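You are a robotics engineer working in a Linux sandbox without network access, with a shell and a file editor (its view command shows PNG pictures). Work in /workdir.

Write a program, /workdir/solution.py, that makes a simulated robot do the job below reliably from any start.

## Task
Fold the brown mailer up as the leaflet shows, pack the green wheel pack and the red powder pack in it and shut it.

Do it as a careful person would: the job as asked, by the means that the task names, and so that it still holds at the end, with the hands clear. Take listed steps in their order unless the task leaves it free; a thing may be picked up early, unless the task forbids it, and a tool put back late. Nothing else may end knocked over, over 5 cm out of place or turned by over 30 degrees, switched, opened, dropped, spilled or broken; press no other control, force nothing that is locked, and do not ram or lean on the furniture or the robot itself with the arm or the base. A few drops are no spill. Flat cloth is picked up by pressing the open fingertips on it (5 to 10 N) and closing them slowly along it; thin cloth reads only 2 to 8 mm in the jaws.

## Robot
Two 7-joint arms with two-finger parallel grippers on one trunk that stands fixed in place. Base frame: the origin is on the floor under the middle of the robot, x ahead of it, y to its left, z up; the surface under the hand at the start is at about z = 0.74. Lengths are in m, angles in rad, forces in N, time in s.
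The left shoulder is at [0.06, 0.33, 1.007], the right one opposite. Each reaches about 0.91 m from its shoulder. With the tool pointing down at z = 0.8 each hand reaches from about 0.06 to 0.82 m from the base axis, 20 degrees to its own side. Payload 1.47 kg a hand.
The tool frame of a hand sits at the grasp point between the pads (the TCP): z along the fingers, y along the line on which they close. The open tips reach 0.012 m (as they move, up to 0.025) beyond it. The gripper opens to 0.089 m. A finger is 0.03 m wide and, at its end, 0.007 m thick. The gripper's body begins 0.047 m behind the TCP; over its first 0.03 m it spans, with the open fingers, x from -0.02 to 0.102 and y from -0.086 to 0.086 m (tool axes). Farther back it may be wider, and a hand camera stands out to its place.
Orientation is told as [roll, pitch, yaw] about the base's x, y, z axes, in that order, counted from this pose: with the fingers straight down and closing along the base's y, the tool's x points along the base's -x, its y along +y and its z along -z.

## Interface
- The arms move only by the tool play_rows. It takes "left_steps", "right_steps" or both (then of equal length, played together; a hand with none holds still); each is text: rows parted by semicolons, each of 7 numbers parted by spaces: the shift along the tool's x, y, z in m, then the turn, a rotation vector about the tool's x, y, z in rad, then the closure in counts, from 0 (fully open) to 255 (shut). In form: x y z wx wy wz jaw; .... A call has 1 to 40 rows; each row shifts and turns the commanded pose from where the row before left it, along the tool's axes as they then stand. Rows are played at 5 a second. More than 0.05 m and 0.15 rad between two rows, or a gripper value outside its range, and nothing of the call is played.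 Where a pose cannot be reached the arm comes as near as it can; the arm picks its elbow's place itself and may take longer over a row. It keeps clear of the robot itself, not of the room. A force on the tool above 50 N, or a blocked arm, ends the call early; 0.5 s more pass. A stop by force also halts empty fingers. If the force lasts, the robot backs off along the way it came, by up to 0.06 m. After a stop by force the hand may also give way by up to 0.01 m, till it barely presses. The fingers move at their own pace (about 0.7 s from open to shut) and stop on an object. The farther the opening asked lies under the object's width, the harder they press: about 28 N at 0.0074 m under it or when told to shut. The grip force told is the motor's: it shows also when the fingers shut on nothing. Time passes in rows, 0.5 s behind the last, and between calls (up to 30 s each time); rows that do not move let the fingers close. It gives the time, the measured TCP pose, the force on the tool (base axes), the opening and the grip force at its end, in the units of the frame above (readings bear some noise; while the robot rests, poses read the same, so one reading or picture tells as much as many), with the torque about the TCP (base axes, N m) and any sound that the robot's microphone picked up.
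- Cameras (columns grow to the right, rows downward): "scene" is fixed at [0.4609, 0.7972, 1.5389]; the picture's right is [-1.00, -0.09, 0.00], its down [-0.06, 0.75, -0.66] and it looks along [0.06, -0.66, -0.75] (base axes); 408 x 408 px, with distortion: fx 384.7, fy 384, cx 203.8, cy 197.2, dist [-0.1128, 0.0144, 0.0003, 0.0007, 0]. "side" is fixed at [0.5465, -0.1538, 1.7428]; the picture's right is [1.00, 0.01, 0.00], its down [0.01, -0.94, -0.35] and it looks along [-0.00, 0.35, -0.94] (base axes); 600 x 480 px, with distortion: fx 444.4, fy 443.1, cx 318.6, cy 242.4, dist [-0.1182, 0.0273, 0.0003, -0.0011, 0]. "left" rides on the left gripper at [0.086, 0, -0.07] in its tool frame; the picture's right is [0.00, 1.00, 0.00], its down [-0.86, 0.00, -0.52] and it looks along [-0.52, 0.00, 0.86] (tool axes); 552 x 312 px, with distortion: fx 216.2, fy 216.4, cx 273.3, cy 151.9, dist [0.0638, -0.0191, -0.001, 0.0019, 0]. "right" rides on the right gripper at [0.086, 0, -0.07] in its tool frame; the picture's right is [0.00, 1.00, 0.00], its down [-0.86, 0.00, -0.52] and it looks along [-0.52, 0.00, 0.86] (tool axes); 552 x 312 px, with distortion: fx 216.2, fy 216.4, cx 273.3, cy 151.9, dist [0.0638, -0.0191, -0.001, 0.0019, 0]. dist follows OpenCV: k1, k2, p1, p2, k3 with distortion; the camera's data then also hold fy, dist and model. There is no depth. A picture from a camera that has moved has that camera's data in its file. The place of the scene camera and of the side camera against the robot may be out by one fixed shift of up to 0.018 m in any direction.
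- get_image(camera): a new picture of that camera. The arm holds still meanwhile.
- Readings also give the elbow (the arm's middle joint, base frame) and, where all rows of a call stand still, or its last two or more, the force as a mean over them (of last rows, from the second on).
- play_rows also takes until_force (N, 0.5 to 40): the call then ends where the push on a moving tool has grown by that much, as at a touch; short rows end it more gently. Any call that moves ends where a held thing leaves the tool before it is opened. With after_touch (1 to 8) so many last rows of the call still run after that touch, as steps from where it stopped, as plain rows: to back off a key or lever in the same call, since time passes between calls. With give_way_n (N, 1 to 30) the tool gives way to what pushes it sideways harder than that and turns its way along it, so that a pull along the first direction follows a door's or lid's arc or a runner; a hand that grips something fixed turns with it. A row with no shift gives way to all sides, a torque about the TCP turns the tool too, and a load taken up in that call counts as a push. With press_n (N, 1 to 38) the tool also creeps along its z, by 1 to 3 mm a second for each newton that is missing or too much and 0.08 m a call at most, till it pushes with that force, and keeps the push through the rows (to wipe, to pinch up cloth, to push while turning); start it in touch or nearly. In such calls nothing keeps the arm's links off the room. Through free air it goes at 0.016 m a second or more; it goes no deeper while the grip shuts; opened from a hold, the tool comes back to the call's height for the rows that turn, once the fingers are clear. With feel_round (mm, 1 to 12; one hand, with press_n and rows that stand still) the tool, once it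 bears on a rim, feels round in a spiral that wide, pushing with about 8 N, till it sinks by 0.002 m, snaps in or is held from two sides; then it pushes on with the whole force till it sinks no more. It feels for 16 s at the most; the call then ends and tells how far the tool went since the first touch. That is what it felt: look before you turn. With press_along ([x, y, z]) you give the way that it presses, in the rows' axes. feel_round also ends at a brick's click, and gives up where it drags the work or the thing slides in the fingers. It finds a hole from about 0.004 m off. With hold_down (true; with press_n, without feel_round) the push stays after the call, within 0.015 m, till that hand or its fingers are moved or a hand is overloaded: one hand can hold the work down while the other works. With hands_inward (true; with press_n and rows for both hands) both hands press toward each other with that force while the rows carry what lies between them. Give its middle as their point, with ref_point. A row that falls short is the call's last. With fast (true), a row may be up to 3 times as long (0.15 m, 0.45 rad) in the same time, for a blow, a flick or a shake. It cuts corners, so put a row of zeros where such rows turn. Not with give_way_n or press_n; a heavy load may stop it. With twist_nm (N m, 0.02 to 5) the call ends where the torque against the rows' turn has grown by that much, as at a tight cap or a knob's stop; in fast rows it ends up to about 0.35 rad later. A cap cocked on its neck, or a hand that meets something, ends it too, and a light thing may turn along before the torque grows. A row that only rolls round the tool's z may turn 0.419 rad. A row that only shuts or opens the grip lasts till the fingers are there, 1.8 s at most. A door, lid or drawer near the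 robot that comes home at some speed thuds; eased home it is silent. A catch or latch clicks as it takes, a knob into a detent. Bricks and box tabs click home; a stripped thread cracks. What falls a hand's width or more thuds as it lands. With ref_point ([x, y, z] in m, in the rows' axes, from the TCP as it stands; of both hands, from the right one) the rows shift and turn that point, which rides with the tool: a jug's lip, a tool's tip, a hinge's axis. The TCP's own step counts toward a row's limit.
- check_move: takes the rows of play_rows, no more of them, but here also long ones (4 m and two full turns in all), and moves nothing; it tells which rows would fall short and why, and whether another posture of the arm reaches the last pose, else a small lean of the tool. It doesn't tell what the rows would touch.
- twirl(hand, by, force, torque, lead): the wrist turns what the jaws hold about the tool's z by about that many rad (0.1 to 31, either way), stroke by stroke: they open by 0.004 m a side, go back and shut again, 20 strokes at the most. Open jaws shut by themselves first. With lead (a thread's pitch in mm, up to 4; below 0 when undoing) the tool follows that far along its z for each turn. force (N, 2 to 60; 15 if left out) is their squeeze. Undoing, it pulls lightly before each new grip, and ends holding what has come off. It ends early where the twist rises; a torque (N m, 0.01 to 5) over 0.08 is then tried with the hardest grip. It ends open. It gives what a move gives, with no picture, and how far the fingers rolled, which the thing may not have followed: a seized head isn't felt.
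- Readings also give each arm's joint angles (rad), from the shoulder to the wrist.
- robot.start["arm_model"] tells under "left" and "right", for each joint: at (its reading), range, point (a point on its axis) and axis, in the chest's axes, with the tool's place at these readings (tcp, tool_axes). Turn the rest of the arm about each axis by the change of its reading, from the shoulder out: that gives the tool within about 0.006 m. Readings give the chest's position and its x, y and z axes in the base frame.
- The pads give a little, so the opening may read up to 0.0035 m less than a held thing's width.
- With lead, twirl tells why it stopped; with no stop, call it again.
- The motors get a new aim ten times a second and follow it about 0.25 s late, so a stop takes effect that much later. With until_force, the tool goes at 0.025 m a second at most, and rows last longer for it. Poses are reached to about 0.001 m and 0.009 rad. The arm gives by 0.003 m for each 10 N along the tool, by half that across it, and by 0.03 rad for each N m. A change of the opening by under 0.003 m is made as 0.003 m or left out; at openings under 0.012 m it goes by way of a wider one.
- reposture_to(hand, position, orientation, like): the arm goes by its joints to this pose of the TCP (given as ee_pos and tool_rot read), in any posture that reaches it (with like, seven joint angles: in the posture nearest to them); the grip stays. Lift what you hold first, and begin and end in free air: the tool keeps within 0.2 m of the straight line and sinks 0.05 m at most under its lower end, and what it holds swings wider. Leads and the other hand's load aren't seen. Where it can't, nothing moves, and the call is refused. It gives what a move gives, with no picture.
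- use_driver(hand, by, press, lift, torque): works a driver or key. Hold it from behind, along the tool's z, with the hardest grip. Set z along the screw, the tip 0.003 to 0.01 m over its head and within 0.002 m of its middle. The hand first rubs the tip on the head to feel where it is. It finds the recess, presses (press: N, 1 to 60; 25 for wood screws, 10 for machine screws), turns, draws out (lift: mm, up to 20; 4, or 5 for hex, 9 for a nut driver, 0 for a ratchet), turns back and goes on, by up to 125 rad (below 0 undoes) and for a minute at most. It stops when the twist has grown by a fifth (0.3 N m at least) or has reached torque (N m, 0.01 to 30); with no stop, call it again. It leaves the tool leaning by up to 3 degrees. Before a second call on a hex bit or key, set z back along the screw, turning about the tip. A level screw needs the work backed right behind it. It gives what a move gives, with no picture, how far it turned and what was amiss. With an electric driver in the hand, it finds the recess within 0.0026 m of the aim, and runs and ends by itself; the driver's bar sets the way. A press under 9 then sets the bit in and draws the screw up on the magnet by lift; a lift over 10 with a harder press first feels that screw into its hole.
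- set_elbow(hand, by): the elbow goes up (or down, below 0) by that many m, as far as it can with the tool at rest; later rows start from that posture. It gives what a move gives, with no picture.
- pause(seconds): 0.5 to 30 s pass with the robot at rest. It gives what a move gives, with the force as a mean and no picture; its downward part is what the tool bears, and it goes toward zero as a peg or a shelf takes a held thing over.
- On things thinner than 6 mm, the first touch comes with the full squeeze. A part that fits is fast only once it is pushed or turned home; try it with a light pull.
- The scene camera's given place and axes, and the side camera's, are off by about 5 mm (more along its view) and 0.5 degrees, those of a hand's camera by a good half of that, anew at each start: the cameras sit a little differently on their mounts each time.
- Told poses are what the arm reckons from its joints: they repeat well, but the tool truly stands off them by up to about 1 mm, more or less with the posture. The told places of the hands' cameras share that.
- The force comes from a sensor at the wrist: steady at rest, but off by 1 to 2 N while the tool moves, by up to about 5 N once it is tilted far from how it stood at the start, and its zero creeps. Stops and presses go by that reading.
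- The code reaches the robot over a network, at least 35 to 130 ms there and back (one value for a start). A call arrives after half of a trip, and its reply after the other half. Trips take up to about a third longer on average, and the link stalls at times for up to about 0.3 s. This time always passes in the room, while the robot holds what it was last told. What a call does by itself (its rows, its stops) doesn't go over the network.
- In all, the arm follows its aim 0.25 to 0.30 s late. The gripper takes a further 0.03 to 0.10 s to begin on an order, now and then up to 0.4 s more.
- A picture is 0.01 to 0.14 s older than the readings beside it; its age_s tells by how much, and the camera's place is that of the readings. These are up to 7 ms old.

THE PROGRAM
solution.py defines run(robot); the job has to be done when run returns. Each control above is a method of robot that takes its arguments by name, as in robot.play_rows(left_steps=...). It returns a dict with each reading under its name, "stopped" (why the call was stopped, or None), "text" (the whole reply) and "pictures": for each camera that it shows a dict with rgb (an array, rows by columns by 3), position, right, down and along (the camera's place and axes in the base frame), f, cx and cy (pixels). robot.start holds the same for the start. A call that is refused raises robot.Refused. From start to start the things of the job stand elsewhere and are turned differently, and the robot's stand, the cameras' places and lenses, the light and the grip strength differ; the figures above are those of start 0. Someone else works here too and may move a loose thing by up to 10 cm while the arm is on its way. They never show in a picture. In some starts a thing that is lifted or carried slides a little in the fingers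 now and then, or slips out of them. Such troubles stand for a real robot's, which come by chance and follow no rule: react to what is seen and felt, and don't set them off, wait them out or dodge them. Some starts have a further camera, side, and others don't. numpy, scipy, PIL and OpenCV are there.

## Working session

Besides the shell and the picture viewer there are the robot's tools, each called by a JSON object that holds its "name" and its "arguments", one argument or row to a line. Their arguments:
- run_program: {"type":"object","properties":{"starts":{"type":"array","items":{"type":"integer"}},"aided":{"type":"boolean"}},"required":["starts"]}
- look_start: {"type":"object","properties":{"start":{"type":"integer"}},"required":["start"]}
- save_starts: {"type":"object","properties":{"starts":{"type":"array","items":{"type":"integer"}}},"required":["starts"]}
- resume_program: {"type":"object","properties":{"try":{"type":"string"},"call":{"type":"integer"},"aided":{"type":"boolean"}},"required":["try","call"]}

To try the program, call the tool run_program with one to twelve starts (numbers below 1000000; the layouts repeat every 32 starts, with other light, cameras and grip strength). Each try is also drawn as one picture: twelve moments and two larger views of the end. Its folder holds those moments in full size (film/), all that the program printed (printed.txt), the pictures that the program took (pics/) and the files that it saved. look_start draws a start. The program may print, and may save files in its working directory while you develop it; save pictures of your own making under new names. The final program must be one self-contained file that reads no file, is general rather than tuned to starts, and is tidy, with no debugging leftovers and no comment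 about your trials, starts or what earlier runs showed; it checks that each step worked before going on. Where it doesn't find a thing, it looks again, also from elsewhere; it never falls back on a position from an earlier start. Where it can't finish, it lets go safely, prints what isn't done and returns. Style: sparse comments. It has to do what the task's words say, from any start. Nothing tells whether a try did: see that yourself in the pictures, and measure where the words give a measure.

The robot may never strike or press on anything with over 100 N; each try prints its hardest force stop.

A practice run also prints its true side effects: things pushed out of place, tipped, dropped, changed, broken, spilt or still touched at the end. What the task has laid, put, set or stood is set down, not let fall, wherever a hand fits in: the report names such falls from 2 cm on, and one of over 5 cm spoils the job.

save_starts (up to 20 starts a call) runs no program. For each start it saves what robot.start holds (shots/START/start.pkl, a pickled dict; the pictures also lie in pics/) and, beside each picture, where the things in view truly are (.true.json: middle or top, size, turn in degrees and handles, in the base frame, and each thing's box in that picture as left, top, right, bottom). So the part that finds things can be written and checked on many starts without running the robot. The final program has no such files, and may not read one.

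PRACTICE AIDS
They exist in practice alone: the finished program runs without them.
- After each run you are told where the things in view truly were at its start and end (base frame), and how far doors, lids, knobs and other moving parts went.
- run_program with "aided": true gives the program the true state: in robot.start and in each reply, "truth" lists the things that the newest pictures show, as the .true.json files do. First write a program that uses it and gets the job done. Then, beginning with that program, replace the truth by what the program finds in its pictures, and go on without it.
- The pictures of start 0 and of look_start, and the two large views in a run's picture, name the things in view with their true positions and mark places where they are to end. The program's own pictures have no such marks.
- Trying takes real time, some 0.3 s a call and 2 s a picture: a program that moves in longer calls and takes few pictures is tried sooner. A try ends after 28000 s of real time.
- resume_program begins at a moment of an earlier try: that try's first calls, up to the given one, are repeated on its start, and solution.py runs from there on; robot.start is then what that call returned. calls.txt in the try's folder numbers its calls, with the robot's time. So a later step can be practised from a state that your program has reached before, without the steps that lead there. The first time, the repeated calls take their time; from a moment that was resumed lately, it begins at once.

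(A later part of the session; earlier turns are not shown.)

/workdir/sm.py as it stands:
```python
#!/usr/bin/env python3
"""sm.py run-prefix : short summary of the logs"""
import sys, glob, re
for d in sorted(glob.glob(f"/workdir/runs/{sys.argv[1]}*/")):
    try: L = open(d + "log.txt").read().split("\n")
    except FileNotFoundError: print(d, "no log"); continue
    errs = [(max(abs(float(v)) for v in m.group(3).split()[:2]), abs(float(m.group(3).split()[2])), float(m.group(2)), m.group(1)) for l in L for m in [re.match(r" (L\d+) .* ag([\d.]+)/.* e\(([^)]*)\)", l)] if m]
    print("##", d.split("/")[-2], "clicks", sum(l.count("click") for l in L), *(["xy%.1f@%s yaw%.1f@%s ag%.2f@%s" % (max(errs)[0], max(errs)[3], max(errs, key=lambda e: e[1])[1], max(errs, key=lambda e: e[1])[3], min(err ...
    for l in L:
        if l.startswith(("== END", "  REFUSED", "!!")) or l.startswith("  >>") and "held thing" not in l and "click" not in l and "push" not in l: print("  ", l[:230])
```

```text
truly, at the end (base frame, m): brown mailer middle [0.597, 0.003, 0.741], turned -92.0 degrees; green wheel pack middle [0.6, 0.036, 0.753], turned -178.0 degrees; brown mailer inside top [0.601, 0.003, 0.743], turned -92.0 degrees; red powder pack middle [0.597, -0.036, 0.752], turned 177.0 degrees; brown mailer right wall top middle [0.595, -0.077, 0.805], turned to 83.8 degrees (shut 90.0, open 0.0); brown mailer left wall top middle [0.599, 0.084, 0.805], turned to 86.6 degrees (shut 90.0, open 0.0); brown mailer right lid wing middle [0.596, -0.067, 0.781], turned to 93.0 degrees (shut 90.0, open 0.0); brown mailer left lid wing middle [0.6, 0.074, 0.781], turned to 93.3 degrees (shut 90.0, open 0.0); brown mailer right outer wall middle [0.594, -0.08, 0.773], turned to 89.6 degrees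 (shut 90.0, open 0.0); brown mailer right inner wall middle [0.595, -0.073, 0.774], turned to 95.5 degrees (shut 90.0, open 0.0); brown mailer right front ear middle [0.564, -0.076, 0.772], turned to 89.5 degrees (shut 90.0, open 0.0); brown mailer left outer wall middle [0.599, 0.087, 0.773], turned to 89.6 degrees (shut 90.0, open 0.0); brown mailer left inner wall middle [0.599, 0.08, 0.774], turned to 92.7 degrees (shut 90.0, open 0.0); brown mailer left front ear middle [0.569, 0.084, 0.772], turned to 89.5 degrees (shut 90.0, open 0.0); brown mailer right back ear middle [0.624, -0.077, 0.771], turned to 89.5 degrees (shut 90.0, open 0.0); brown mailer left back ear middle [0.629, 0.083, 0.771], turned to 89.5 degrees (shut 90.0, open 0.0)
truly, parts that move: brown mailer left inner wall turns from 90 (shut) to 0 (open) degrees: 0 at the start, 0 to 109.2 on the way, 92.7 at the end; brown mailer left wall top turns from 90 (shut) to 0 (open) degrees: 0 at the start, -0.5 to 86.7 on the way, 86.6 at the end; brown mailer left outer wall turns from 90 (shut) to 0 (open) degrees: -0 at the start, -0 to 90.4 on the way, 89.6 at the end; brown mailer left front ear turns from 90 (shut) to 0 (open) degrees: -0 at the start, -0 to 142.9 on the way, 89.5 at the end; brown mailer right front ear turns from 90 (shut) to 0 (open) degrees: -0 at the start, -0.1 to 142.3 on the way, 89.5 at the end; brown mailer left back ear turns from 90 (shut) to 0 (open) degrees: 0 at the start, -1.3 to 142.7 on the way, 89.5 at the end; brown mailer right inner wall turns from 90 (shut) to 0 (open) degrees: 0 at the start, 0 to 109.3 on the way, 95.5 at the end; brown mailer right wall top turns from 90 (shut) to 0 (open) degrees: 0 at the start, 0 to 83.8 on the way, 83.8 at the end
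Could not shut the lid: the lid stands at 52 degrees.

start 59: the program ran to its end; ended at 859 s after 353 calls; force stops 0; side effects: none; picture: runs/080_start59/film.png
truly, at the start (base frame, m): brown mailer middle [0.512, 0.114, 0.741], turned -74.0 degrees; green wheel pack middle [0.531, 0.382, 0.75], turned 80.0 degrees; brown mailer inside top [0.515, 0.115, 0.743], turned -74.0 degrees; red powder pack middle [0.541, -0.198, 0.749], turned 153.0 degrees; brown mailer right front ear middle [0.46, -0.009, 0.741], turned to -0.0 degrees (shut 90.0, open 0.0); brown mailer right inner wall middle [0.563, -0.063, 0.741], turned to 0.0 degrees (shut 90.0, open 0.0); brown mailer right wall top middle [0.553, -0.03, 0.741], turned to 0.0 degrees (shut 90.0, open 0.0); brown mailer left inner wall middle [0.46, 0.29, 0.741], turned to 0.0 degrees (shut 90.0, open 0.0); brown mailer right outer wall middle [0.544, 0.003, 0.741], turned to -0.0 degrees (shut 90.0, open 0.0); brown mailer left wall top middle [0.47, 0.258, 0.741], turned to 0.0 degrees (shut 90.0, open 0.0); brown mailer left outer wall middle [0.479, 0.224, 0.741], turned to -0.0 degrees (shut 90.0, open 0.0); brown mailer left front ear middle [0.402, 0.19, 0.741], turned to -0.0 degrees (shut 90.0, open 0.0); brown mailer front wall middle [0.43, 0.09, 0.741], turned to 0.0 degrees (shut 90.0, open 0.0); brown mailer left back ear middle [0.563, 0.237, 0.741], turned to 0.0 degrees (shut 90.0, open 0.0); brown mailer right back ear middle [0.621, 0.038, 0.741], turned to 0.0 degrees (shut 90.0, open 0.0); brown mailer left lid wing middle [0.648, 0.253, 0.741], turned to 0.0 degrees (shut 90.0, open 0.0)
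truly, at the end (base frame, m): brown mailer middle [0.57, 0.001, 0.741], turned -91.0 degrees; green wheel pack middle [0.571, 0.035, 0.753], turned 3.0 degrees; brown mailer inside top [0.574, 0.001, 0.743], turned -91.0 degrees; red powder pack middle [0.571, -0.034, 0.752], turned 176.0 degrees; brown mailer right wall top middle [0.568, -0.079, 0.805], turned to 83.2 degrees (shut 90.0, open 0.0); brown mailer left wall top middle [0.572, 0.081, 0.805], turned to 84.2 degrees (shut 90.0, open 0.0); brown mailer right lid wing middle [0.57, -0.07, 0.78], turned to 92.5 degrees (shut 90.0, open 0.0); brown mailer right outer wall middle [0.568, -0.083, 0.773], turned to 89.6 degrees (shut 90.0, open 0.0); brown mailer right inner wall middle [0.568, -0.076, 0.774], turned to 96.1 degrees (shut 90.0, open 0.0); brown mailer left lid wing middle [0.573, 0.072, 0.78], turned to 91.1 degrees (shut 90.0, open 0.0); brown mailer right front ear middle [0.538, -0.079, 0.772], turned to 89.5 degrees (shut 90.0, open 0.0); brown mailer left outer wall middle [0.572, 0.084, 0.773], turned to 89.6 degrees (shut 90.0, open 0.0); brown mailer left inner wall middle [0.571, 0.077, 0.774], turned to 95.1 degrees (shut 90.0, open 0.0); brown mailer left front ear middle [0.541, 0.081, 0.772], turned to 89.5 degrees (shut 90.0, open 0.0); brown mailer right back ear middle [0.598, -0.08, 0.771], turned to 89.5 degrees (shut 90.0, open 0.0); brown mailer left back ear middle [0.602, 0.08, 0.771], turned to 89.5 degrees (shut 90.0, open 0.0)
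truly, parts that move: brown mailer right front ear turns from 90 (shut) to 0 (open) degrees: -0 at the start, -0 to 145.1 on the way, 89.5 at the end; brown mailer right inner wall turns from 90 (shut) to 0 (open) degrees: 0 at the start, 0 to 109.6 on the way, 96.1 at the end; brown mailer right wall top turns from 90 (shut) to 0 (open) degrees: 0 at the start, 0 to 83.2 on the way, 83.2 at the end; brown mailer left inner wall turns from 90 (shut) to 0 (open) degrees: 0 at the start, 0 to 109.4 on the way, 95.1 at the end; brown mailer right outer wall turns from 90 (shut) to 0 (open) degrees: -0 at the start, -0 to 90.4 on the way, 89.6 at the end; brown mailer left wall top turns from 90 (shut) to 0 (open) degrees: 0 at the start, -0.5 to 84.2 on the way, 84.2 at the end; brown mailer left outer wall turns from 90 (shut) to 0 (open) degrees: -0 at the start, -0 to 90.4 on the way, 89.6 at the end; brown mailer left front ear turns from 90 (shut) to 0 (open) degrees: -0 at the start, -0.1 to 143.2 on the way, 89.5 at the end

start 60: the program ran to its end; ended at 836 s after 364 calls; force stops 0; side effects: none; picture: runs/080_start60/film.png
truly, at the start (base frame, m): brown mailer middle [0.57, 0.095, 0.741], turned -135.0 degrees; green wheel pack middle [0.53, 0.38, 0.75], turned -175.0 degrees; brown mailer inside top [0.572, 0.092, 0.743], turned -135.0 degrees; red powder pack middle [0.57, -0.218, 0.749], turned 43.0 degrees; brown mailer right inner wall middle [0.439, -0.035, 0.741], turned to 0.0 degrees (shut 90.0, open 0.0); brown mailer right wall top middle [0.464, -0.011, 0.741], turned to 0.0 degrees (shut 90.0, open 0.0); brown mailer right outer wall middle [0.488, 0.014, 0.741], turned to -0.0 degrees (shut 90.0, open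 0.0); brown mailer right back ear middle [0.556, -0.038, 0.741], turned to 0.0 degrees (shut 90.0, open 0.0); brown mailer right front ear middle [0.437, 0.081, 0.741], turned to -0.0 degrees (shut 90.0, open 0.0); brown mailer right lid wing middle [0.622, -0.092, 0.741], turned to 0.0 degrees (shut 90.0, open 0.0); brown mailer back wall middle [0.63, 0.034, 0.741], turned to -0.0 degrees (shut 90.0, open 0.0); brown mailer front wall middle [0.509, 0.155, 0.741], turned to 0.0 degrees (shut 90.0, open 0.0); brown mailer lid middle [0.689, -0.025, 0.741], turned to -0.0 degrees (shut 90.0, open 0.0); brown mailer left front ear middle [0.584, 0.228, 0.741], turned to -0.0 degrees (shut 90.0, open 0.0); brown mailer tuck flap middle [0.746, -0.081, 0.741], turned to -0.0 degrees (shut 90.0, open 0.0); brown mailer left back ear middle [0.702, 0.109, 0.741], turned to 0.0 degrees (shut 90.0, open 0.0)
truly, at the end (base frame, m): brown mailer middle [0.572, 0.001, 0.741], turned -90.0 degrees; green wheel pack middle [0.572, 0.032, 0.753], turned 4.0 degrees; brown mailer inside top [0.576, 0.001, 0.743], turned -90.0 degrees; red powder pack middle [0.572, -0.036, 0.752], turned 176.0 degrees; brown mailer right wall top middle [0.573, -0.08, 0.805], turned to 85.3 degrees (shut 90.0, open 0.0); brown mailer left wall top middle [0.572, 0.081, 0.805], turned to 84.2 degrees (shut 90.0, open 0.0); brown mailer right lid wing middle [0.574, -0.07, 0.78], turned to 92.6 degrees (shut 90.0, open 0.0); brown mailer right outer wall middle [0.573, -0.083, 0.773], turned to 89.6 degrees (shut 90.0, open 0.0); brown mailer right inner wall middle [0.573, -0.076, 0.774], turned to 94.0 degrees (shut 90.0, open 0.0); brown mailer left lid wing middle [0.573, 0.072, 0.78],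 turned to 92.8 degrees (shut 90.0, open 0.0); brown mailer right front ear middle [0.543, -0.08, 0.771], turned to 89.5 degrees (shut 90.0, open 0.0); brown mailer left outer wall middle [0.572, 0.084, 0.773], turned to 89.6 degrees (shut 90.0, open 0.0); brown mailer left inner wall middle [0.572, 0.077, 0.774], turned to 95.1 degrees (shut 90.0, open 0.0); brown mailer left front ear middle [0.542, 0.081, 0.771], turned to 89.5 degrees (shut 90.0, open 0.0); brown mailer right back ear middle [0.603, -0.079, 0.772], turned to 89.5 degrees (shut 90.0, open 0.0); brown mailer left back ear middle [0.602, 0.081, 0.772], turned to 89.5 degrees (shut 90.0, open 0.0)
truly, parts that move: brown mailer right inner wall turns from 90 (shut) to 0 (open) degrees: 0 at the start, 0 to 109.4 on the way, 94 at the end; brown mailer right wall top turns from 90 (shut) to 0 (open) degrees: 0 at the start, 0 to 85.3 on the way, 85.3 at the end; brown mailer right outer wall turns from 90 (shut) to 0 (open) degrees: -0 at the start, -0 to 90.4 on the way, 89.6 at the end; brown mailer right back ear turns from 90 (shut) to 0 (open) degrees: 0 at the start, -1.4 to 144 on the way, 89.5 at the end; brown mailer right front ear turns from 90 (shut) to 0 (open) degrees: -0 at the start, -0 to 145.2 on the way, 89.5 at the end; brown mailer right lid wing turns from 90 (shut) to 0 (open) degrees: 0 at the start, -0.6 to 155.8 on the way, 92.6 at the end; brown mailer back wall turns from 90 (shut) to 0 (open) degrees: -0 at the start, -0 to 90.7 on the way, 90.1 at the end; brown mailer front wall turns from 90 (shut) to 0 (open) degrees: 0 at the start, 0 to 131.9 on the way, 90.3 at the end
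Could not pack the red powder pack: the arm was stopped (stopped (right hand): the held thing left the tool; the commanded pose is now the measured one).

start 61: the program ran to its end; ended at 820 s after 342 calls; force stops 0; side effects: none; picture: runs/080_start61/film.png
truly, at the start (base frame, m): brown mailer middle [0.564, 0.039, 0.741], turned -65.0 degrees; green wheel pack middle [0.551, 0.345, 0.75], turned -154.0 degrees; brown mailer inside top [0.568, 0.041, 0.743], turned -65.0 degrees; red powder pack middle [0.538, -0.259, 0.749], turned -57.0 degrees; brown mailer right front ear middle [0.531, -0.09, 0.741], turned to -0.0 degrees (shut 90.0, open 0.0); brown mailer left inner wall middle [0.488, 0.207, 0.741], turned to 0.0 degrees (shut 90.0, open 0.0); brown mailer left wall top middle [0.502, 0.176, 0.741], turned to 0.0 degrees (shut 90.0, open 0.0); brown mailer front wall middle [0.487, 0.004, 0.741], turned to 0.0 degrees (shut 90.0, open 0.0); brown mailer left outer wall middle [0.516, 0.144, 0.741], turned to -0.0 degrees (shut 90.0, open 0.0); brown mailer right wall top middle [0.627, -0.097, 0.741], turned to 0.0 degrees (shut 90.0, open 0.0); brown mailer right outer wall middle [0.612, -0.065, 0.741], turned to -0.0 degrees (shut 90.0, open 0.0); brown mailer right inner wall middle [0.641, -0.128, 0.741], turned to 0.0 degrees (shut 90.0, open 0.0); brown mailer left front ear middle [0.445, 0.099, 0.741], turned to -0.0 degrees (shut 90.0, open 0.0); brown mailer left back ear middle [0.598, 0.169, 0.741], turned to 0.0 degrees (shut 90.0, open 0.0); brown mailer left lid wing middle [0.679, 0.197, 0.741], turned to 0.0 degrees (shut 90.0, open 0.0); brown mailer back wall middle [0.642, 0.075, 0.741], turned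 to -0.0 degrees (shut 90.0, open 0.0)
truly, at the end (base frame, m): brown mailer middle [0.575, 0.0, 0.741], turned -91.0 degrees; brown mailer inside top [0.579, 0.0, 0.743], turned -91.0 degrees; red powder pack middle [0.577, -0.036, 0.752], turned 178.0 degrees; brown mailer right wall top middle [0.574, -0.08, 0.805], turned to 83.0 degrees (shut 90.0, open 0.0); brown mailer left wall top middle [0.576, 0.081, 0.805], turned to 85.2 degrees (shut 90.0, open 0.0); brown mailer right lid wing middle [0.575, -0.071, 0.78], turned to 91.7 degrees (shut 90.0, open 0.0); brown mailer right outer wall middle [0.574, -0.083, 0.773], turned to 89.6 degrees (shut 90.0, open 0.0); brown mailer left lid wing middle [0.578, 0.071, 0.78], turned to 94.1 degrees (shut 90.0, open 0.0); brown mailer right inner wall middle [0.574, -0.076, 0.774], turned to 96.3 degrees (shut 90.0, open 0.0); brown mailer right front ear middle [0.544, -0.079, 0.772], turned to 89.5 degrees (shut 90.0, open 0.0); brown mailer left outer wall middle [0.576, 0.084, 0.773], turned to 89.6 degrees (shut 90.0, open 0.0); brown mailer left inner wall middle [0.576, 0.077, 0.774], turned to 94.1 degrees (shut 90.0, open 0.0); brown mailer left front ear middle [0.546, 0.081, 0.772], turned to 89.5 degrees (shut 90.0, open 0.0); brown mailer right back ear middle [0.604, -0.08, 0.771], turned to 89.5 degrees (shut 90.0, open 0.0); brown mailer left back ear middle [0.606, 0.08, 0.771], turned to 89.5 degrees (shut 90.0, open 0.0); brown mailer lid middle [0.576, 0.0, 0.803], turned to 90.9 degrees (shut 90.0, open 0.0)
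truly, parts that move: brown mailer right front ear turns from 90 (shut) to 0 (open) degrees: -0 at the start, -0 to 143.5 on the way, 89.5 at the end; brown mailer left inner wall turns from 90 (shut) to 0 (open) degrees: 0 at the start, 0 to 109.2 on the way, 94.1 at the end; brown mailer left wall top turns from 90 (shut) to 0 (open) degrees: 0 at the start, -0.5 to 85.2 on the way, 85.2 at the end; brown mailer front wall turns from 90 (shut) to 0 (open) degrees: 0 at the start, 0 to 131.7 on the way, 89.9 at the end; brown mailer left outer wall turns from 90 (shut) to 0 (open) degrees: -0 at the start, -0 to 90.4 on the way, 89.6 at the end; brown mailer right wall top turns from 90 (shut) to 0 (open) degrees: 0 at the start, 0 to 83 on the way, 83 at the end; brown mailer right outer wall turns from 90 (shut) to 0 (open) degrees: -0 at the start, -0 to 90.4 on the way, 89.6 at the end; brown mailer right inner wall turns from 90 (shut) to 0 (open) degrees: 0 at the start, 0 to 108 on the way, 96.3 at the end

start 62: the program ran to its end; ended at 793 s after 336 calls; force stops 0; side effects: none; picture: runs/080_start62/film.png
truly, at the start (base frame, m): brown mailer middle [0.536, 0.056, 0.741], turned -76.0 degrees; green wheel pack middle [0.553, 0.337, 0.75], turned 19.0 degrees; brown mailer inside top [0.54, 0.057, 0.743], turned -76.0 degrees; red powder pack middle [0.559, -0.287, 0.749], turned 112.0 degrees; brown mailer left inner wall middle [0.49, 0.235, 0.741], turned to 0.0 degrees (shut 90.0, open 0.0); brown mailer left wall top middle [0.499, 0.202, 0.741], turned to 0.0 degrees (shut 90.0, open 0.0); brown mailer left back ear middle [0.592, 0.178, 0.741], turned to 0.0 degrees (shut 90.0, open 0.0); brown mailer left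 lid wing middle [0.676, 0.191, 0.741], turned to 0.0 degrees (shut 90.0, open 0.0); brown mailer left outer wall middle [0.507, 0.168, 0.741], turned to -0.0 degrees (shut 90.0, open 0.0); brown mailer right front ear middle [0.48, -0.065, 0.741], turned to -0.0 degrees (shut 90.0, open 0.0); brown mailer left front ear middle [0.429, 0.136, 0.741], turned to -0.0 degrees (shut 90.0, open 0.0); brown mailer front wall middle [0.453, 0.035, 0.741], turned to 0.0 degrees (shut 90.0, open 0.0); brown mailer back wall middle [0.619, 0.078, 0.741], turned to -0.0 degrees (shut 90.0, open 0.0); brown mailer lid middle [0.7, 0.099, 0.741], turned to -0.0 degrees (shut 90.0, open 0.0); brown mailer right outer wall middle [0.565, -0.055, 0.741], turned to -0.0 degrees (shut 90.0, open 0.0); brown mailer right wall top middle [0.573, -0.089, 0.741], turned to 0.0 degrees (shut 90.0, open 0.0)
truly, at the end (base frame, m): brown mailer middle [0.574, 0.001, 0.741], turned -92.0 degrees; green wheel pack middle [0.575, 0.033, 0.753], turned 3.0 degrees; brown mailer inside top [0.578, 0.001, 0.743], turned -92.0 degrees; red powder pack middle [0.574, -0.036, 0.752], turned -4.0 degrees; brown mailer right wall top middle [0.572, -0.079, 0.805], turned to 84.4 degrees (shut 90.0, open 0.0); brown mailer left wall top middle [0.576, 0.081, 0.805], turned to 85.7 degrees (shut 90.0, open 0.0); brown mailer right lid wing middle [0.574, -0.07, 0.78], turned to 92.9 degrees (shut 90.0, open 0.0); brown mailer right outer wall middle [0.572, -0.082, 0.773], turned to 89.6 degrees (shut 90.0, open 0.0); brown mailer left lid wing middle [0.577, 0.072, 0.78], turned to 93.4 degrees (shut 90.0, open 0.0); brown mailer right inner wall middle [0.572, -0.075, 0.774], turned to 94.9 degrees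 (shut 90.0, open 0.0); brown mailer right front ear middle [0.542, -0.078, 0.772], turned to 89.5 degrees (shut 90.0, open 0.0); brown mailer left outer wall middle [0.576, 0.085, 0.773], turned to 89.6 degrees (shut 90.0, open 0.0); brown mailer left inner wall middle [0.576, 0.078, 0.774], turned to 93.6 degrees (shut 90.0, open 0.0); brown mailer left front ear middle [0.546, 0.082, 0.772], turned to 89.5 degrees (shut 90.0, open 0.0); brown mailer right back ear middle [0.602, -0.08, 0.771], turned to 89.5 degrees (shut 90.0, open 0.0); brown mailer left back ear middle [0.606, 0.081, 0.771], turned to 89.5 degrees (shut 90.0, open 0.0)
truly, parts that move: brown mailer left inner wall turns from 90 (shut) to 0 (open) degrees: 0 at the start, 0 to 109.3 on the way, 93.6 at the end; brown mailer left wall top turns from 90 (shut) to 0 (open) degrees: 0 at the start, -0.5 to 85.7 on the way, 85.7 at the end; brown mailer left back ear turns from 90 (shut) to 0 (open) degrees: 0 at the start, -1.6 to 142.6 on the way, 89.5 at the end; brown mailer left lid wing turns from 90 (shut) to 0 (open) degrees: 0 at the start, 0 to 156.5 on the way, 93.4 at the end; brown mailer left outer wall turns from 90 (shut) to 0 (open) degrees: -0 at the start, -0 to 90.4 on the way, 89.6 at the end; brown mailer right front ear turns from 90 (shut) to 0 (open) degrees: -0 at the start, -0 to 142.4 on the way, 89.5 at the end; brown mailer left front ear turns from 90 (shut) to 0 (open) degrees: -0 at the start, -0.1 to 143.6 on the way, 89.5 at the end; brown mailer front wall turns from 90 (shut) to 0 (open) degrees: 0 at the start, 0 to 131.4 on the way, 89.9 at the end

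start 63: the program ran to its end; ended at 801 s after 341 calls; force stops 0; side effects: none; picture: runs/080_start63/film.png
truly, at the start (base frame, m): brown mailer middle [0.56, -0.093, 0.741], turned -3.0 degrees; green wheel pack middle [0.633, 0.271, 0.75], turned 178.0 degrees; brown mailer inside top [0.561, -0.089, 0.743], turned -3.0 degrees; red powder pack middle [0.583, -0.343, 0.749], turned 45.0 degrees; brown mailer left lid wing middle [0.473, 0.081, 0.741], turned to 0.0 degrees (shut 90.0, open 0.0); brown mailer tuck flap middle [0.572, 0.157, 0.741], turned to -0.0 degrees (shut 90.0, open 0.0); brown mailer left back ear middle [0.461, -0.004, 0.741], turned to 0.0 degrees (shut 90.0, open 0.0); brown mailer lid middle [0.568, 0.077, 0.741], turned to -0.0 degrees (shut 90.0, open 0.0); brown mailer left front ear middle [0.453, -0.172, 0.741], turned to -0.0 degrees (shut 90.0, open 0.0); brown mailer back wall middle [0.564, -0.007, 0.741], turned to -0.0 degrees (shut 90.0, open 0.0); brown mailer left wall top middle [0.411, -0.086, 0.741], turned to -0.0 degrees (shut 90.0, open 0.0); brown mailer left outer wall middle [0.446, -0.087, 0.741], turned to -0.0 degrees (shut 90.0, open 0.0); brown mailer left inner wall middle [0.377, -0.084, 0.741], turned to -0.0 degrees (shut 90.0, open 0.0); brown mailer front wall middle [0.557, -0.178, 0.741], turned to 0.0 degrees (shut 90.0, open 0.0); brown mailer right lid wing middle [0.663, 0.072, 0.741], turned to 0.0 degrees (shut 90.0, open 0.0); brown mailer right back ear middle [0.668, -0.013, 0.741], turned to 0.0 degrees (shut 90.0, open 0.0)
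truly, at the end (base frame, m): brown mailer middle [0.574, 0.001, 0.741], turned -91.0 degrees; brown mailer inside top [0.578, 0.001, 0.743], turned -91.0 degrees; red powder pack middle [0.575, -0.036, 0.752], turned -4.0 degrees; brown mailer right wall top middle [0.572, -0.08, 0.805], turned to 82.0 degrees (shut 90.0, open 0.0); brown mailer left wall top middle [0.576, 0.081, 0.805], turned to 86.0 degrees (shut 90.0, open 0.0); brown mailer right lid wing middle [0.574, -0.07, 0.78], turned to 92.9 degrees (shut 90.0, open 0.0); brown mailer left lid wing middle [0.577, 0.071, 0.78], turned to 93.8 degrees (shut 90.0, open 0.0); brown mailer right outer wall middle [0.572, -0.083, 0.773], turned to 89.6 degrees (shut 90.0, open 0.0); brown mailer right inner wall middle [0.572, -0.076, 0.774], turned to 97.2 degrees (shut 90.0, open 0.0); brown mailer right front ear middle [0.542, -0.079, 0.772], turned to 89.5 degrees (shut 90.0, open 0.0); brown mailer left outer wall middle [0.576, 0.084, 0.773], turned to 89.6 degrees (shut 90.0, open 0.0); brown mailer left inner wall middle [0.576, 0.077, 0.774], turned to 93.3 degrees (shut 90.0, open 0.0); brown mailer left front ear middle [0.545, 0.081, 0.772], turned to 89.5 degrees (shut 90.0, open 0.0); brown mailer right back ear middle [0.602, -0.08, 0.771], turned to 89.5 degrees (shut 90.0, open 0.0); brown mailer left back ear middle [0.606, 0.08, 0.771], turned to 89.5 degrees (shut 90.0, open 0.0); brown mailer lid middle [0.575, 0.001, 0.803], turned to 91.3 degrees (shut 90.0, open 0.0)
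truly, parts that move: brown mailer left lid wing turns from 90 (shut) to 0 (open) degrees: 0 at the start, 0 to 157.5 on the way, 93.8 at the end; brown mailer tuck flap turns from 90 (shut) to 0 (open) degrees: -0 at the start, -0 to 124.4 on the way, 88.3 at the end; brown mailer left back ear turns from 90 (shut) to 0 (open) degrees: 0 at the start, -1.3 to 143.2 on the way, 89.5 at the end; brown mailer lid turns from 90 (shut) to 0 (open) degrees: -0 at the start, -3.5 to 91.3 on the way, 91.3 at the end; brown mailer left front ear turns from 90 (shut) to 0 (open) degrees: -0 at the start, -0 to 142.2 on the way, 89.5 at the end; brown mailer back wall turns from 90 (shut) to 0 (open) degrees: -0 at the start, -0 to 90.8 on the way, 90.6 at the end; brown mailer left wall top turns from 90 (shut) to 0 (open) degrees: -0 at the start, -0.5 to 86 on the way, 86 at the end; brown mailer left outer wall turns from 90 (shut) to 0 (open) degrees: -0 at the start, -0 to 90.4 on the way, 89.6 at the end

start 18: the program ran to its end; ended at 1049 s after 505 calls; force stops 0; side effects: none; picture: runs/080_start18/film.png
truly, at the start (base frame, m): brown mailer middle [0.581, 0.054, 0.741], turned -88.0 degrees; green wheel pack middle [0.692, 0.29, 0.75], turned 37.0 degrees; brown mailer inside top [0.585, 0.054, 0.743], turned -88.0 degrees; red powder pack middle [0.63, -0.276, 0.749], turned -20.0 degrees; brown mailer left inner wall middle [0.576, 0.238, 0.741], turned to 0.0 degrees (shut 90.0, open 0.0); brown mailer left wall top middle [0.577, 0.204, 0.741], turned to 0.0 degrees (shut 90.0, open 0.0); brown mailer left outer wall middle [0.578, 0.169, 0.741], turned to -0.0 degrees (shut 90.0, open 0.0); brown mailer left front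 ear middle [0.494, 0.156, 0.741], turned to -0.0 degrees (shut 90.0, open 0.0); brown mailer left back ear middle [0.663, 0.16, 0.741], turned to 0.0 degrees (shut 90.0, open 0.0); brown mailer left lid wing middle [0.748, 0.154, 0.741], turned to 0.0 degrees (shut 90.0, open 0.0); brown mailer front wall middle [0.496, 0.052, 0.741], turned to 0.0 degrees (shut 90.0, open 0.0); brown mailer back wall middle [0.667, 0.056, 0.741], turned to -0.0 degrees (shut 90.0, open 0.0); brown mailer lid middle [0.751, 0.059, 0.741], turned to -0.0 degrees (shut 90.0, open 0.0)
truly, at the end (base frame, m): brown mailer middle [0.571, 0.002, 0.741], turned -90.0 degrees; green wheel pack middle [0.573, 0.035, 0.753], turned 5.0 degrees; brown mailer inside top [0.575, 0.002, 0.743], turned -90.0 degrees; red powder pack middle [0.572, -0.034, 0.752], turned -3.0 degrees; brown mailer right wall top middle [0.571, -0.078, 0.805], turned to 84.2 degrees (shut 90.0, open 0.0); brown mailer left wall top middle [0.571, 0.082, 0.805], turned to 86.2 degrees (shut 90.0, open 0.0); brown mailer right lid wing middle [0.573, -0.069, 0.78], turned to 91.5 degrees (shut 90.0, open 0.0); brown mailer right outer wall middle [0.571, -0.081, 0.773], turned to 89.6 degrees (shut 90.0, open 0.0); brown mailer left lid wing middle [0.573, 0.073, 0.78], turned to 92.7 degrees (shut 90.0, open 0.0); brown mailer right inner wall middle [0.571, -0.074, 0.774], turned to 95.1 degrees (shut 90.0, open 0.0); brown mailer right front ear middle [0.541, -0.078, 0.772], turned to 89.5 degrees (shut 90.0, open 0.0); brown mailer left outer wall middle [0.571, 0.086, 0.773], turned to 89.6 degrees (shut 90.0, open 0.0); brown mailer left inner wall middle [0.571, 0.079, 0.774], turned to 93.1 degrees (shut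 90.0, open 0.0); brown mailer left front ear middle [0.541, 0.082, 0.772], turned to 89.5 degrees (shut 90.0, open 0.0); brown mailer right back ear middle [0.601, -0.078, 0.772], turned to 89.5 degrees (shut 90.0, open 0.0); brown mailer left back ear middle [0.601, 0.082, 0.772], turned to 89.5 degrees (shut 90.0, open 0.0)
truly, parts that move: brown mailer left inner wall turns from 90 (shut) to 0 (open) degrees: 0 at the start, 0 to 109 on the way, 93.1 at the end; brown mailer left wall top turns from 90 (shut) to 0 (open) degrees: 0 at the start, -0.5 to 86.3 on the way, 86.2 at the end; brown mailer left outer wall turns from 90 (shut) to 0 (open) degrees: -0 at the start, -0 to 90.4 on the way, 89.6 at the end; brown mailer left front ear turns from 90 (shut) to 0 (open) degrees: -0 at the start, -3.6 to 144.8 on the way, 89.5 at the end; brown mailer left back ear turns from 90 (shut) to 0 (open) degrees: 0 at the start, -1.3 to 142.2 on the way, 89.5 at the end; brown mailer left lid wing turns from 90 (shut) to 0 (open) degrees: 0 at the start, 0 to 155.6 on the way, 92.7 at the end; brown mailer front wall turns from 90 (shut) to 0 (open) degrees: 0 at the start, -2.3 to 134.3 on the way, 90.2 at the end; brown mailer back wall turns from 90 (shut) to 0 (open) degrees: -0 at the start, -0 to 91 on the way, 90.2 at the end
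Could not raise the front wall: the front stands at 0 degrees.
Could not raise the front wall: the front stands at 12 degrees.
Could not roll the right side: the mailer is not seen.
Could not roll the right side: the mailer is not seen.
Could not roll the right side: the mailer is not seen.
Could not raise the left side: the mailer is not seen.
Could not raise the left side: the mailer is not seen.
```

{"name": "resume_program", "arguments": {
  "try": "079_start54",
  "call": 335,
  "aided": true
}}

```text
start 54: the program ran to its end; ended at 859 s after 30 calls; force stops 0; side effects: none; picture: runs/081_start54/film.png
truly, at the start (base frame, m): brown mailer middle [0.564, 0.103, 0.741], turned -123.0 degrees; green wheel pack middle [0.579, 0.419, 0.75], turned -11.0 degrees; brown mailer inside top [0.568, 0.101, 0.743], turned -123.0 degrees; red powder pack middle [0.555, -0.249, 0.749], turned -167.0 degrees; brown mailer right inner wall middle [0.466, -0.052, 0.741], turned to 0.0 degrees (shut 90.0, open 0.0); brown mailer right wall top middle [0.484, -0.023, 0.741], turned to 0.0 degrees (shut 90.0, open 0.0); brown mailer right outer wall middle [0.503, 0.006, 0.741], turned to -0.0 degrees (shut 90.0, open 0.0); brown mailer right back ear middle [0.58, -0.029, 0.741], turned to 0.0 degrees (shut 90.0, open 0.0); brown mailer right front ear middle [0.438, 0.061, 0.741], turned to -0.0 degrees (shut 90.0, open 0.0); brown mailer right lid wing middle [0.656, -0.068, 0.741], turned to 0.0 degrees (shut 90.0, open 0.0); brown mailer front wall middle [0.493, 0.149, 0.741], turned to 0.0 degrees (shut 90.0, open 0.0); brown mailer left front ear middle [0.549, 0.236, 0.741], turned to -0.0 degrees (shut 90.0, open 0.0); brown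 mailer back wall middle [0.637, 0.057, 0.741], turned to -0.0 degrees (shut 90.0, open 0.0); brown mailer lid middle [0.707, 0.012, 0.741], turned to -0.0 degrees (shut 90.0, open 0.0); brown mailer left outer wall middle [0.626, 0.2, 0.741], turned to -0.0 degrees (shut 90.0, open 0.0); brown mailer left wall top middle [0.645, 0.23, 0.741], turned to 0.0 degrees (shut 90.0, open 0.0)
truly, at the end (base frame, m): brown mailer middle [0.57, 0.005, 0.741], turned -90.0 degrees; green wheel pack middle [0.573, 0.036, 0.753], turned -176.0 degrees; red powder pack middle [0.57, -0.033, 0.752], turned 179.0 degrees; brown mailer right wall top middle [0.57, -0.076, 0.805], turned to 83.7 degrees (shut 90.0, open 0.0); brown mailer left wall top middle [0.571, 0.085, 0.805], turned to 82.5 degrees (shut 90.0, open 0.0); brown mailer right lid wing middle [0.571, -0.067, 0.78], turned to 91.7 degrees (shut 90.0, open 0.0); brown mailer right outer wall middle [0.57, -0.079, 0.773], turned to 89.6 degrees (shut 90.0, open 0.0); brown mailer left lid wing middle [0.572, 0.076, 0.78], turned to 90.9 degrees (shut 90.0, open 0.0); brown mailer right inner wall middle [0.57, -0.072, 0.774], turned to 95.6 degrees (shut 90.0, open 0.0); brown mailer right front ear middle [0.54, -0.075, 0.771], turned to 89.5 degrees (shut 90.0, open 0.0); brown mailer left outer wall middle [0.571, 0.088, 0.773], turned to 89.6 degrees (shut 90.0, open 0.0); brown mailer left inner wall middle [0.571, 0.081, 0.774], turned to 96.8 degrees (shut 90.0, open 0.0); brown mailer left front ear middle [0.541, 0.085, 0.771], turned to 89.5 degrees (shut 90.0, open 0.0); brown mailer left back ear middle [0.601, 0.085, 0.772], turned to 89.5 degrees (shut 90.0, open 0.0); brown mailer lid middle [0.572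, 0.005, 0.803], turned to 91.1 degrees (shut 90.0, open 0.0); brown mailer tuck flap middle [0.519, 0.005, 0.774], turned to 88.5 degrees (shut 90.0, open 0.0)
truly, parts that move: brown mailer right inner wall turns from 90 (shut) to 0 (open) degrees: 0 at the start, 0 to 109.3 on the way, 95.6 at the end; brown mailer right wall top turns from 90 (shut) to 0 (open) degrees: 0 at the start, 0 to 83.7 on the way, 83.7 at the end; brown mailer right outer wall turns from 90 (shut) to 0 (open) degrees: -0 at the start, -0 to 90.4 on the way, 89.6 at the end; brown mailer right back ear turns from 90 (shut) to 0 (open) degrees: 0 at the start, -1.6 to 143.2 on the way, 89.5 at the end; brown mailer right front ear turns from 90 (shut) to 0 (open) degrees: -0 at the start, -0 to 144.1 on the way, 89.5 at the end; brown mailer right lid wing turns from 90 (shut) to 0 (open) degrees: 0 at the start, -0.8 to 154.3 on the way, 91.7 at the end; brown mailer front wall turns from 90 (shut) to 0 (open) degrees: 0 at the start, 0 to 132.3 on the way, 90.3 at the end; brown mailer left front ear turns from 90 (shut) to 0 (open) degrees: -0 at the start, -0 to 145.1 on the way, 89.5 at the end
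```

```bash
cd /workdir; ./sm.py 080 | grep -v "END.*done\|   at " | cut -c1-150; awk '/^== 17 /,/^== END/' runs/080_start58/log.txt | sed 's/ lfe.*//; s/ lw.*//; s/ E-[0-9]* J[0-9/]*//' | cut -c1-190 | head -9;  awk '/^== 16 /,/^== 17/' runs/080_start58/log.txt | sed 's/ lfe.*//; s/ lw.*//; s/ E-[0-9]* J[0-9/]*//' | cut -c1-190 | tail -12
```

```text
## 080_start18 clicks 4 xy2.5@L40 yaw0.9@L47 ag0.37@L40
   !! Could not raise the front wall: the front stands at 0 degrees.
   !! Could not raise the front wall: the front stands at 12 degrees.
   !! Could not roll the right side: the mailer is not seen.
   !! Could not roll the right side: the mailer is not seen.
   !! Could not roll the right side: the mailer is not seen.
   !! Could not raise the left side: the mailer is not seen.
   !! Could not raise the left side: the mailer is not seen.
## 080_start36 clicks 4 xy1.8@L40 yaw0.6@L35 ag0.84@L14
## 080_start50 clicks 2 xy3.2@L18 yaw0.8@L18 ag0.12@L35
   !! Could not raise the front wall: the front stands at 0 degrees.
   !! Could not raise the front wall: the front stands at 9 degrees.
   !! Could not raise the left side: the mailer is not seen.
   !! Could not raise the left side: the mailer is not seen.
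   !! Could not raise the left side: the mailer is not seen.
   !! Could not raise the left side: the mailer is not seen.
   == END c319 t660 FAIL 9 raise the left side: given up | e(-1.5 0.4 -0.6) B88 lfe83 rfe90 rbe90 ro90 rt81 ri98 g[-277.1  212.7   10. ] y124 r[284.1 
## 080_start54 clicks 4 xy3.4@L12 yaw0.8@L4 ag0.81@L40
## 080_start56 clicks 4 xy1.2@L42 yaw0.7@L41 ag0.82@L10
## 080_start57 clicks 4 xy1.5@L24 yaw0.9@L34 ag0.70@L4
## 080_start58 clicks 4 xy1.7@L12 yaw0.8@L36 ag0.77@L4
   !! Could not shut the lid: the lid stands at 52 degrees.
## 080_start59 clicks 4 xy2.1@L6 yaw0.6@L30 ag0.85@L20
## 080_start60 clicks 4 xy2.3@L12 yaw0.8@L42 ag0.78@L13
   !! Could not pack the red powder pack: the arm was stopped (stopped (right hand): the held thing left the tool; the commanded pose is now the measu
## 080_start61 clicks 4 xy1.7@L36 yaw0.8@L34 ag0.83@L7
## 080_start62 clicks 4 xy2.4@L12 yaw0.9@L32 ag0.87@L7
## 080_start63 clicks 4 xy1.9@L15 yaw0.9@L43 ag0.59@L3
== 17 shut the lid c327 t788 g[-32.1   2.3  13. ] y-86 r[36.9  1.8 12. ] y-92
   . c328 t790 n1 l[ -9.8 -29.4 173.2] F[0.4 0.5 0.8] w61.2 r[96.8  1.8 58.1] F[ 1.9 -0.3 20.4] | e(1.1 0.1 -0.1) F91 B90 L41 T73
   . c329 t799 n33 l[-10.2 -18.3 106.7] F[-0.1 -0.6  1. ] w36.8 r[97.3 -5.5 29.2] F[ 0.6 -0.3  0.4] | e(3.7 -22.9 0.8) F91 B90 L60 T78
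   . c330 t801 n7 l[ -9.9 -26.6  87.5] F[-0.5 -1.   1. ] w36.8 r[97.2 -5.5 29.2] F[0.2 0.  0.4] | e(3.9 -24.4 1.1) F91 B90 L71 T75
   . c331 t803 n8 l[ -9.3 -36.2  90.2] F[-0.3  0.   0.7] w54.5 r[97.3 -5.5 29.2] F[ 0.4 -0.3  0.2] | e(3.7 -22.9 0.8) F91 B91 L71 T72
   . c332 t807 n14 l[-10.  -46.2  75.3] F[-0.6  1.4  7.6] w68.3 r[97.3 -5.6 29.2] F[ 0.2 -0.3  0.3] | e(3.7 -22.9 0.8) F91 B92 L86 T56
   . c333 t809 n2 l[130.7 -20.5 189.6] F[-0.1 -0.4  0.1] r[97.3 -5.5 29.2] F[ 0.4 -0.1 -0.1] | e(3.8 -21.9 0.7) F91 B91 L52 T58
   . c334 t811 n2 l[130.3 -20.4 189.3] F[-0.1 -0.2  0.1] r[128.4 -24.3 160.6] F[ 0.5 -0.4  0.5] | e(3.9 -21.6 0.6) B91 L52 T58
   . c335 t812 n3 l[149.4   0.4 144.7] F[-0.  -0.4  0.4] r[150.2  -2.7 127.7] F[ 0.4 -0.2  0.3] | e(3.9 -21.6 0.6)
   . c316 t739 n4 l[129.5 -20.8 190.4] F[-0.2 -0.1  0.5] r[93.9  2.5 59.9] F[ 1.2 -3.8 21.5] | e(1.6 -0.4 -0.4) F90 B89
   . c317 t740 n4 l[129.5 -20.8 190.4] F[-0.1  0.   0.3] r[94.   2.6 59.9] F[ 1.5 -2.8 22.5] | e(1.6 -0.4 -0.4) F90 B89
   . c318 t742 n4 l[129.5 -20.7 190.3] F[-0.1 -0.1  0.3] r[95.   2.5 59.8] F[ 1.1 -1.3 20.3] | e(1.6 -0.4 -0.4) F90 B89
 L41 c319 t742 l ag0.82/87 at(571 -1 -90) e(1.1 0.3 -0.3) | F91/90 B87/89 L3/-1 lt80/87 rfe85/90 rbe85/90 ri100/96
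   . c320 t747 n3 l[  8.5  93.7 219.6] F[-0.1 -0.1  0.5] r[96.1  1.7 58.4] F[ 1.9 -1.3 22.1] | e(1.1 0.3 -0.3) F90 B89
   . c321 t759 n24 l[  7.6 -87.7  77.1] F[-0.1  0.5  0.8] r[96.   1.8 58.4] F[ 1.6 -1.2 21.4] | e(1.6 0.4 -0.5) F90 B91 L84 T3
   . c322 t762 n2 l[   7.2 -110.4   19.3] F[ 0.2 -3.1  1. ] r[96.1  1.8 58.3] F[ 1.8 -0.9 21.3] | e(1.6 0.3 -0.4) F91 B91 L87 T43
   . c323 t770 n36 l[  6.8 -38.2  73.5] F[-0.5 -2.   0.7] r[96.3  2.1 58.2] F[ 1.8 -0.7 21.2] | e(1.6 -0.7 0.4) F91 B87 L41 T124
   . c325 t785 n4 l[   6.4 -119.8  163.5] F[-0.2 -0.4  0.3] r[96.3  2.1 58.1] F[ 1.7 -0.2 20.6] | e(1.6 -1.6 0.7) F91 B89 L41 T73
   . c326 t788 n2 l[129.9 -19.5 189.8] F[-0.1  0.1  0.2] r[96.4  2.1 58.1] F[ 1.9 -0.2 20.8] | e(1.6 -1.6 0.7) F91 B90 L41 T73
 L42 c327 t788 l ag0.93/109 at(573 -1 -91) e(1.1 0.1 -0.1) | F91/91 B90/90 L41/41 T74/73 lt80/87 rfe85/90 rbe85/90 ri100/96
== 17 shut the lid c327 t788 g[-32.1   2.3  13. ] y-86 r[36.9  1.8 12. ] y-92
```

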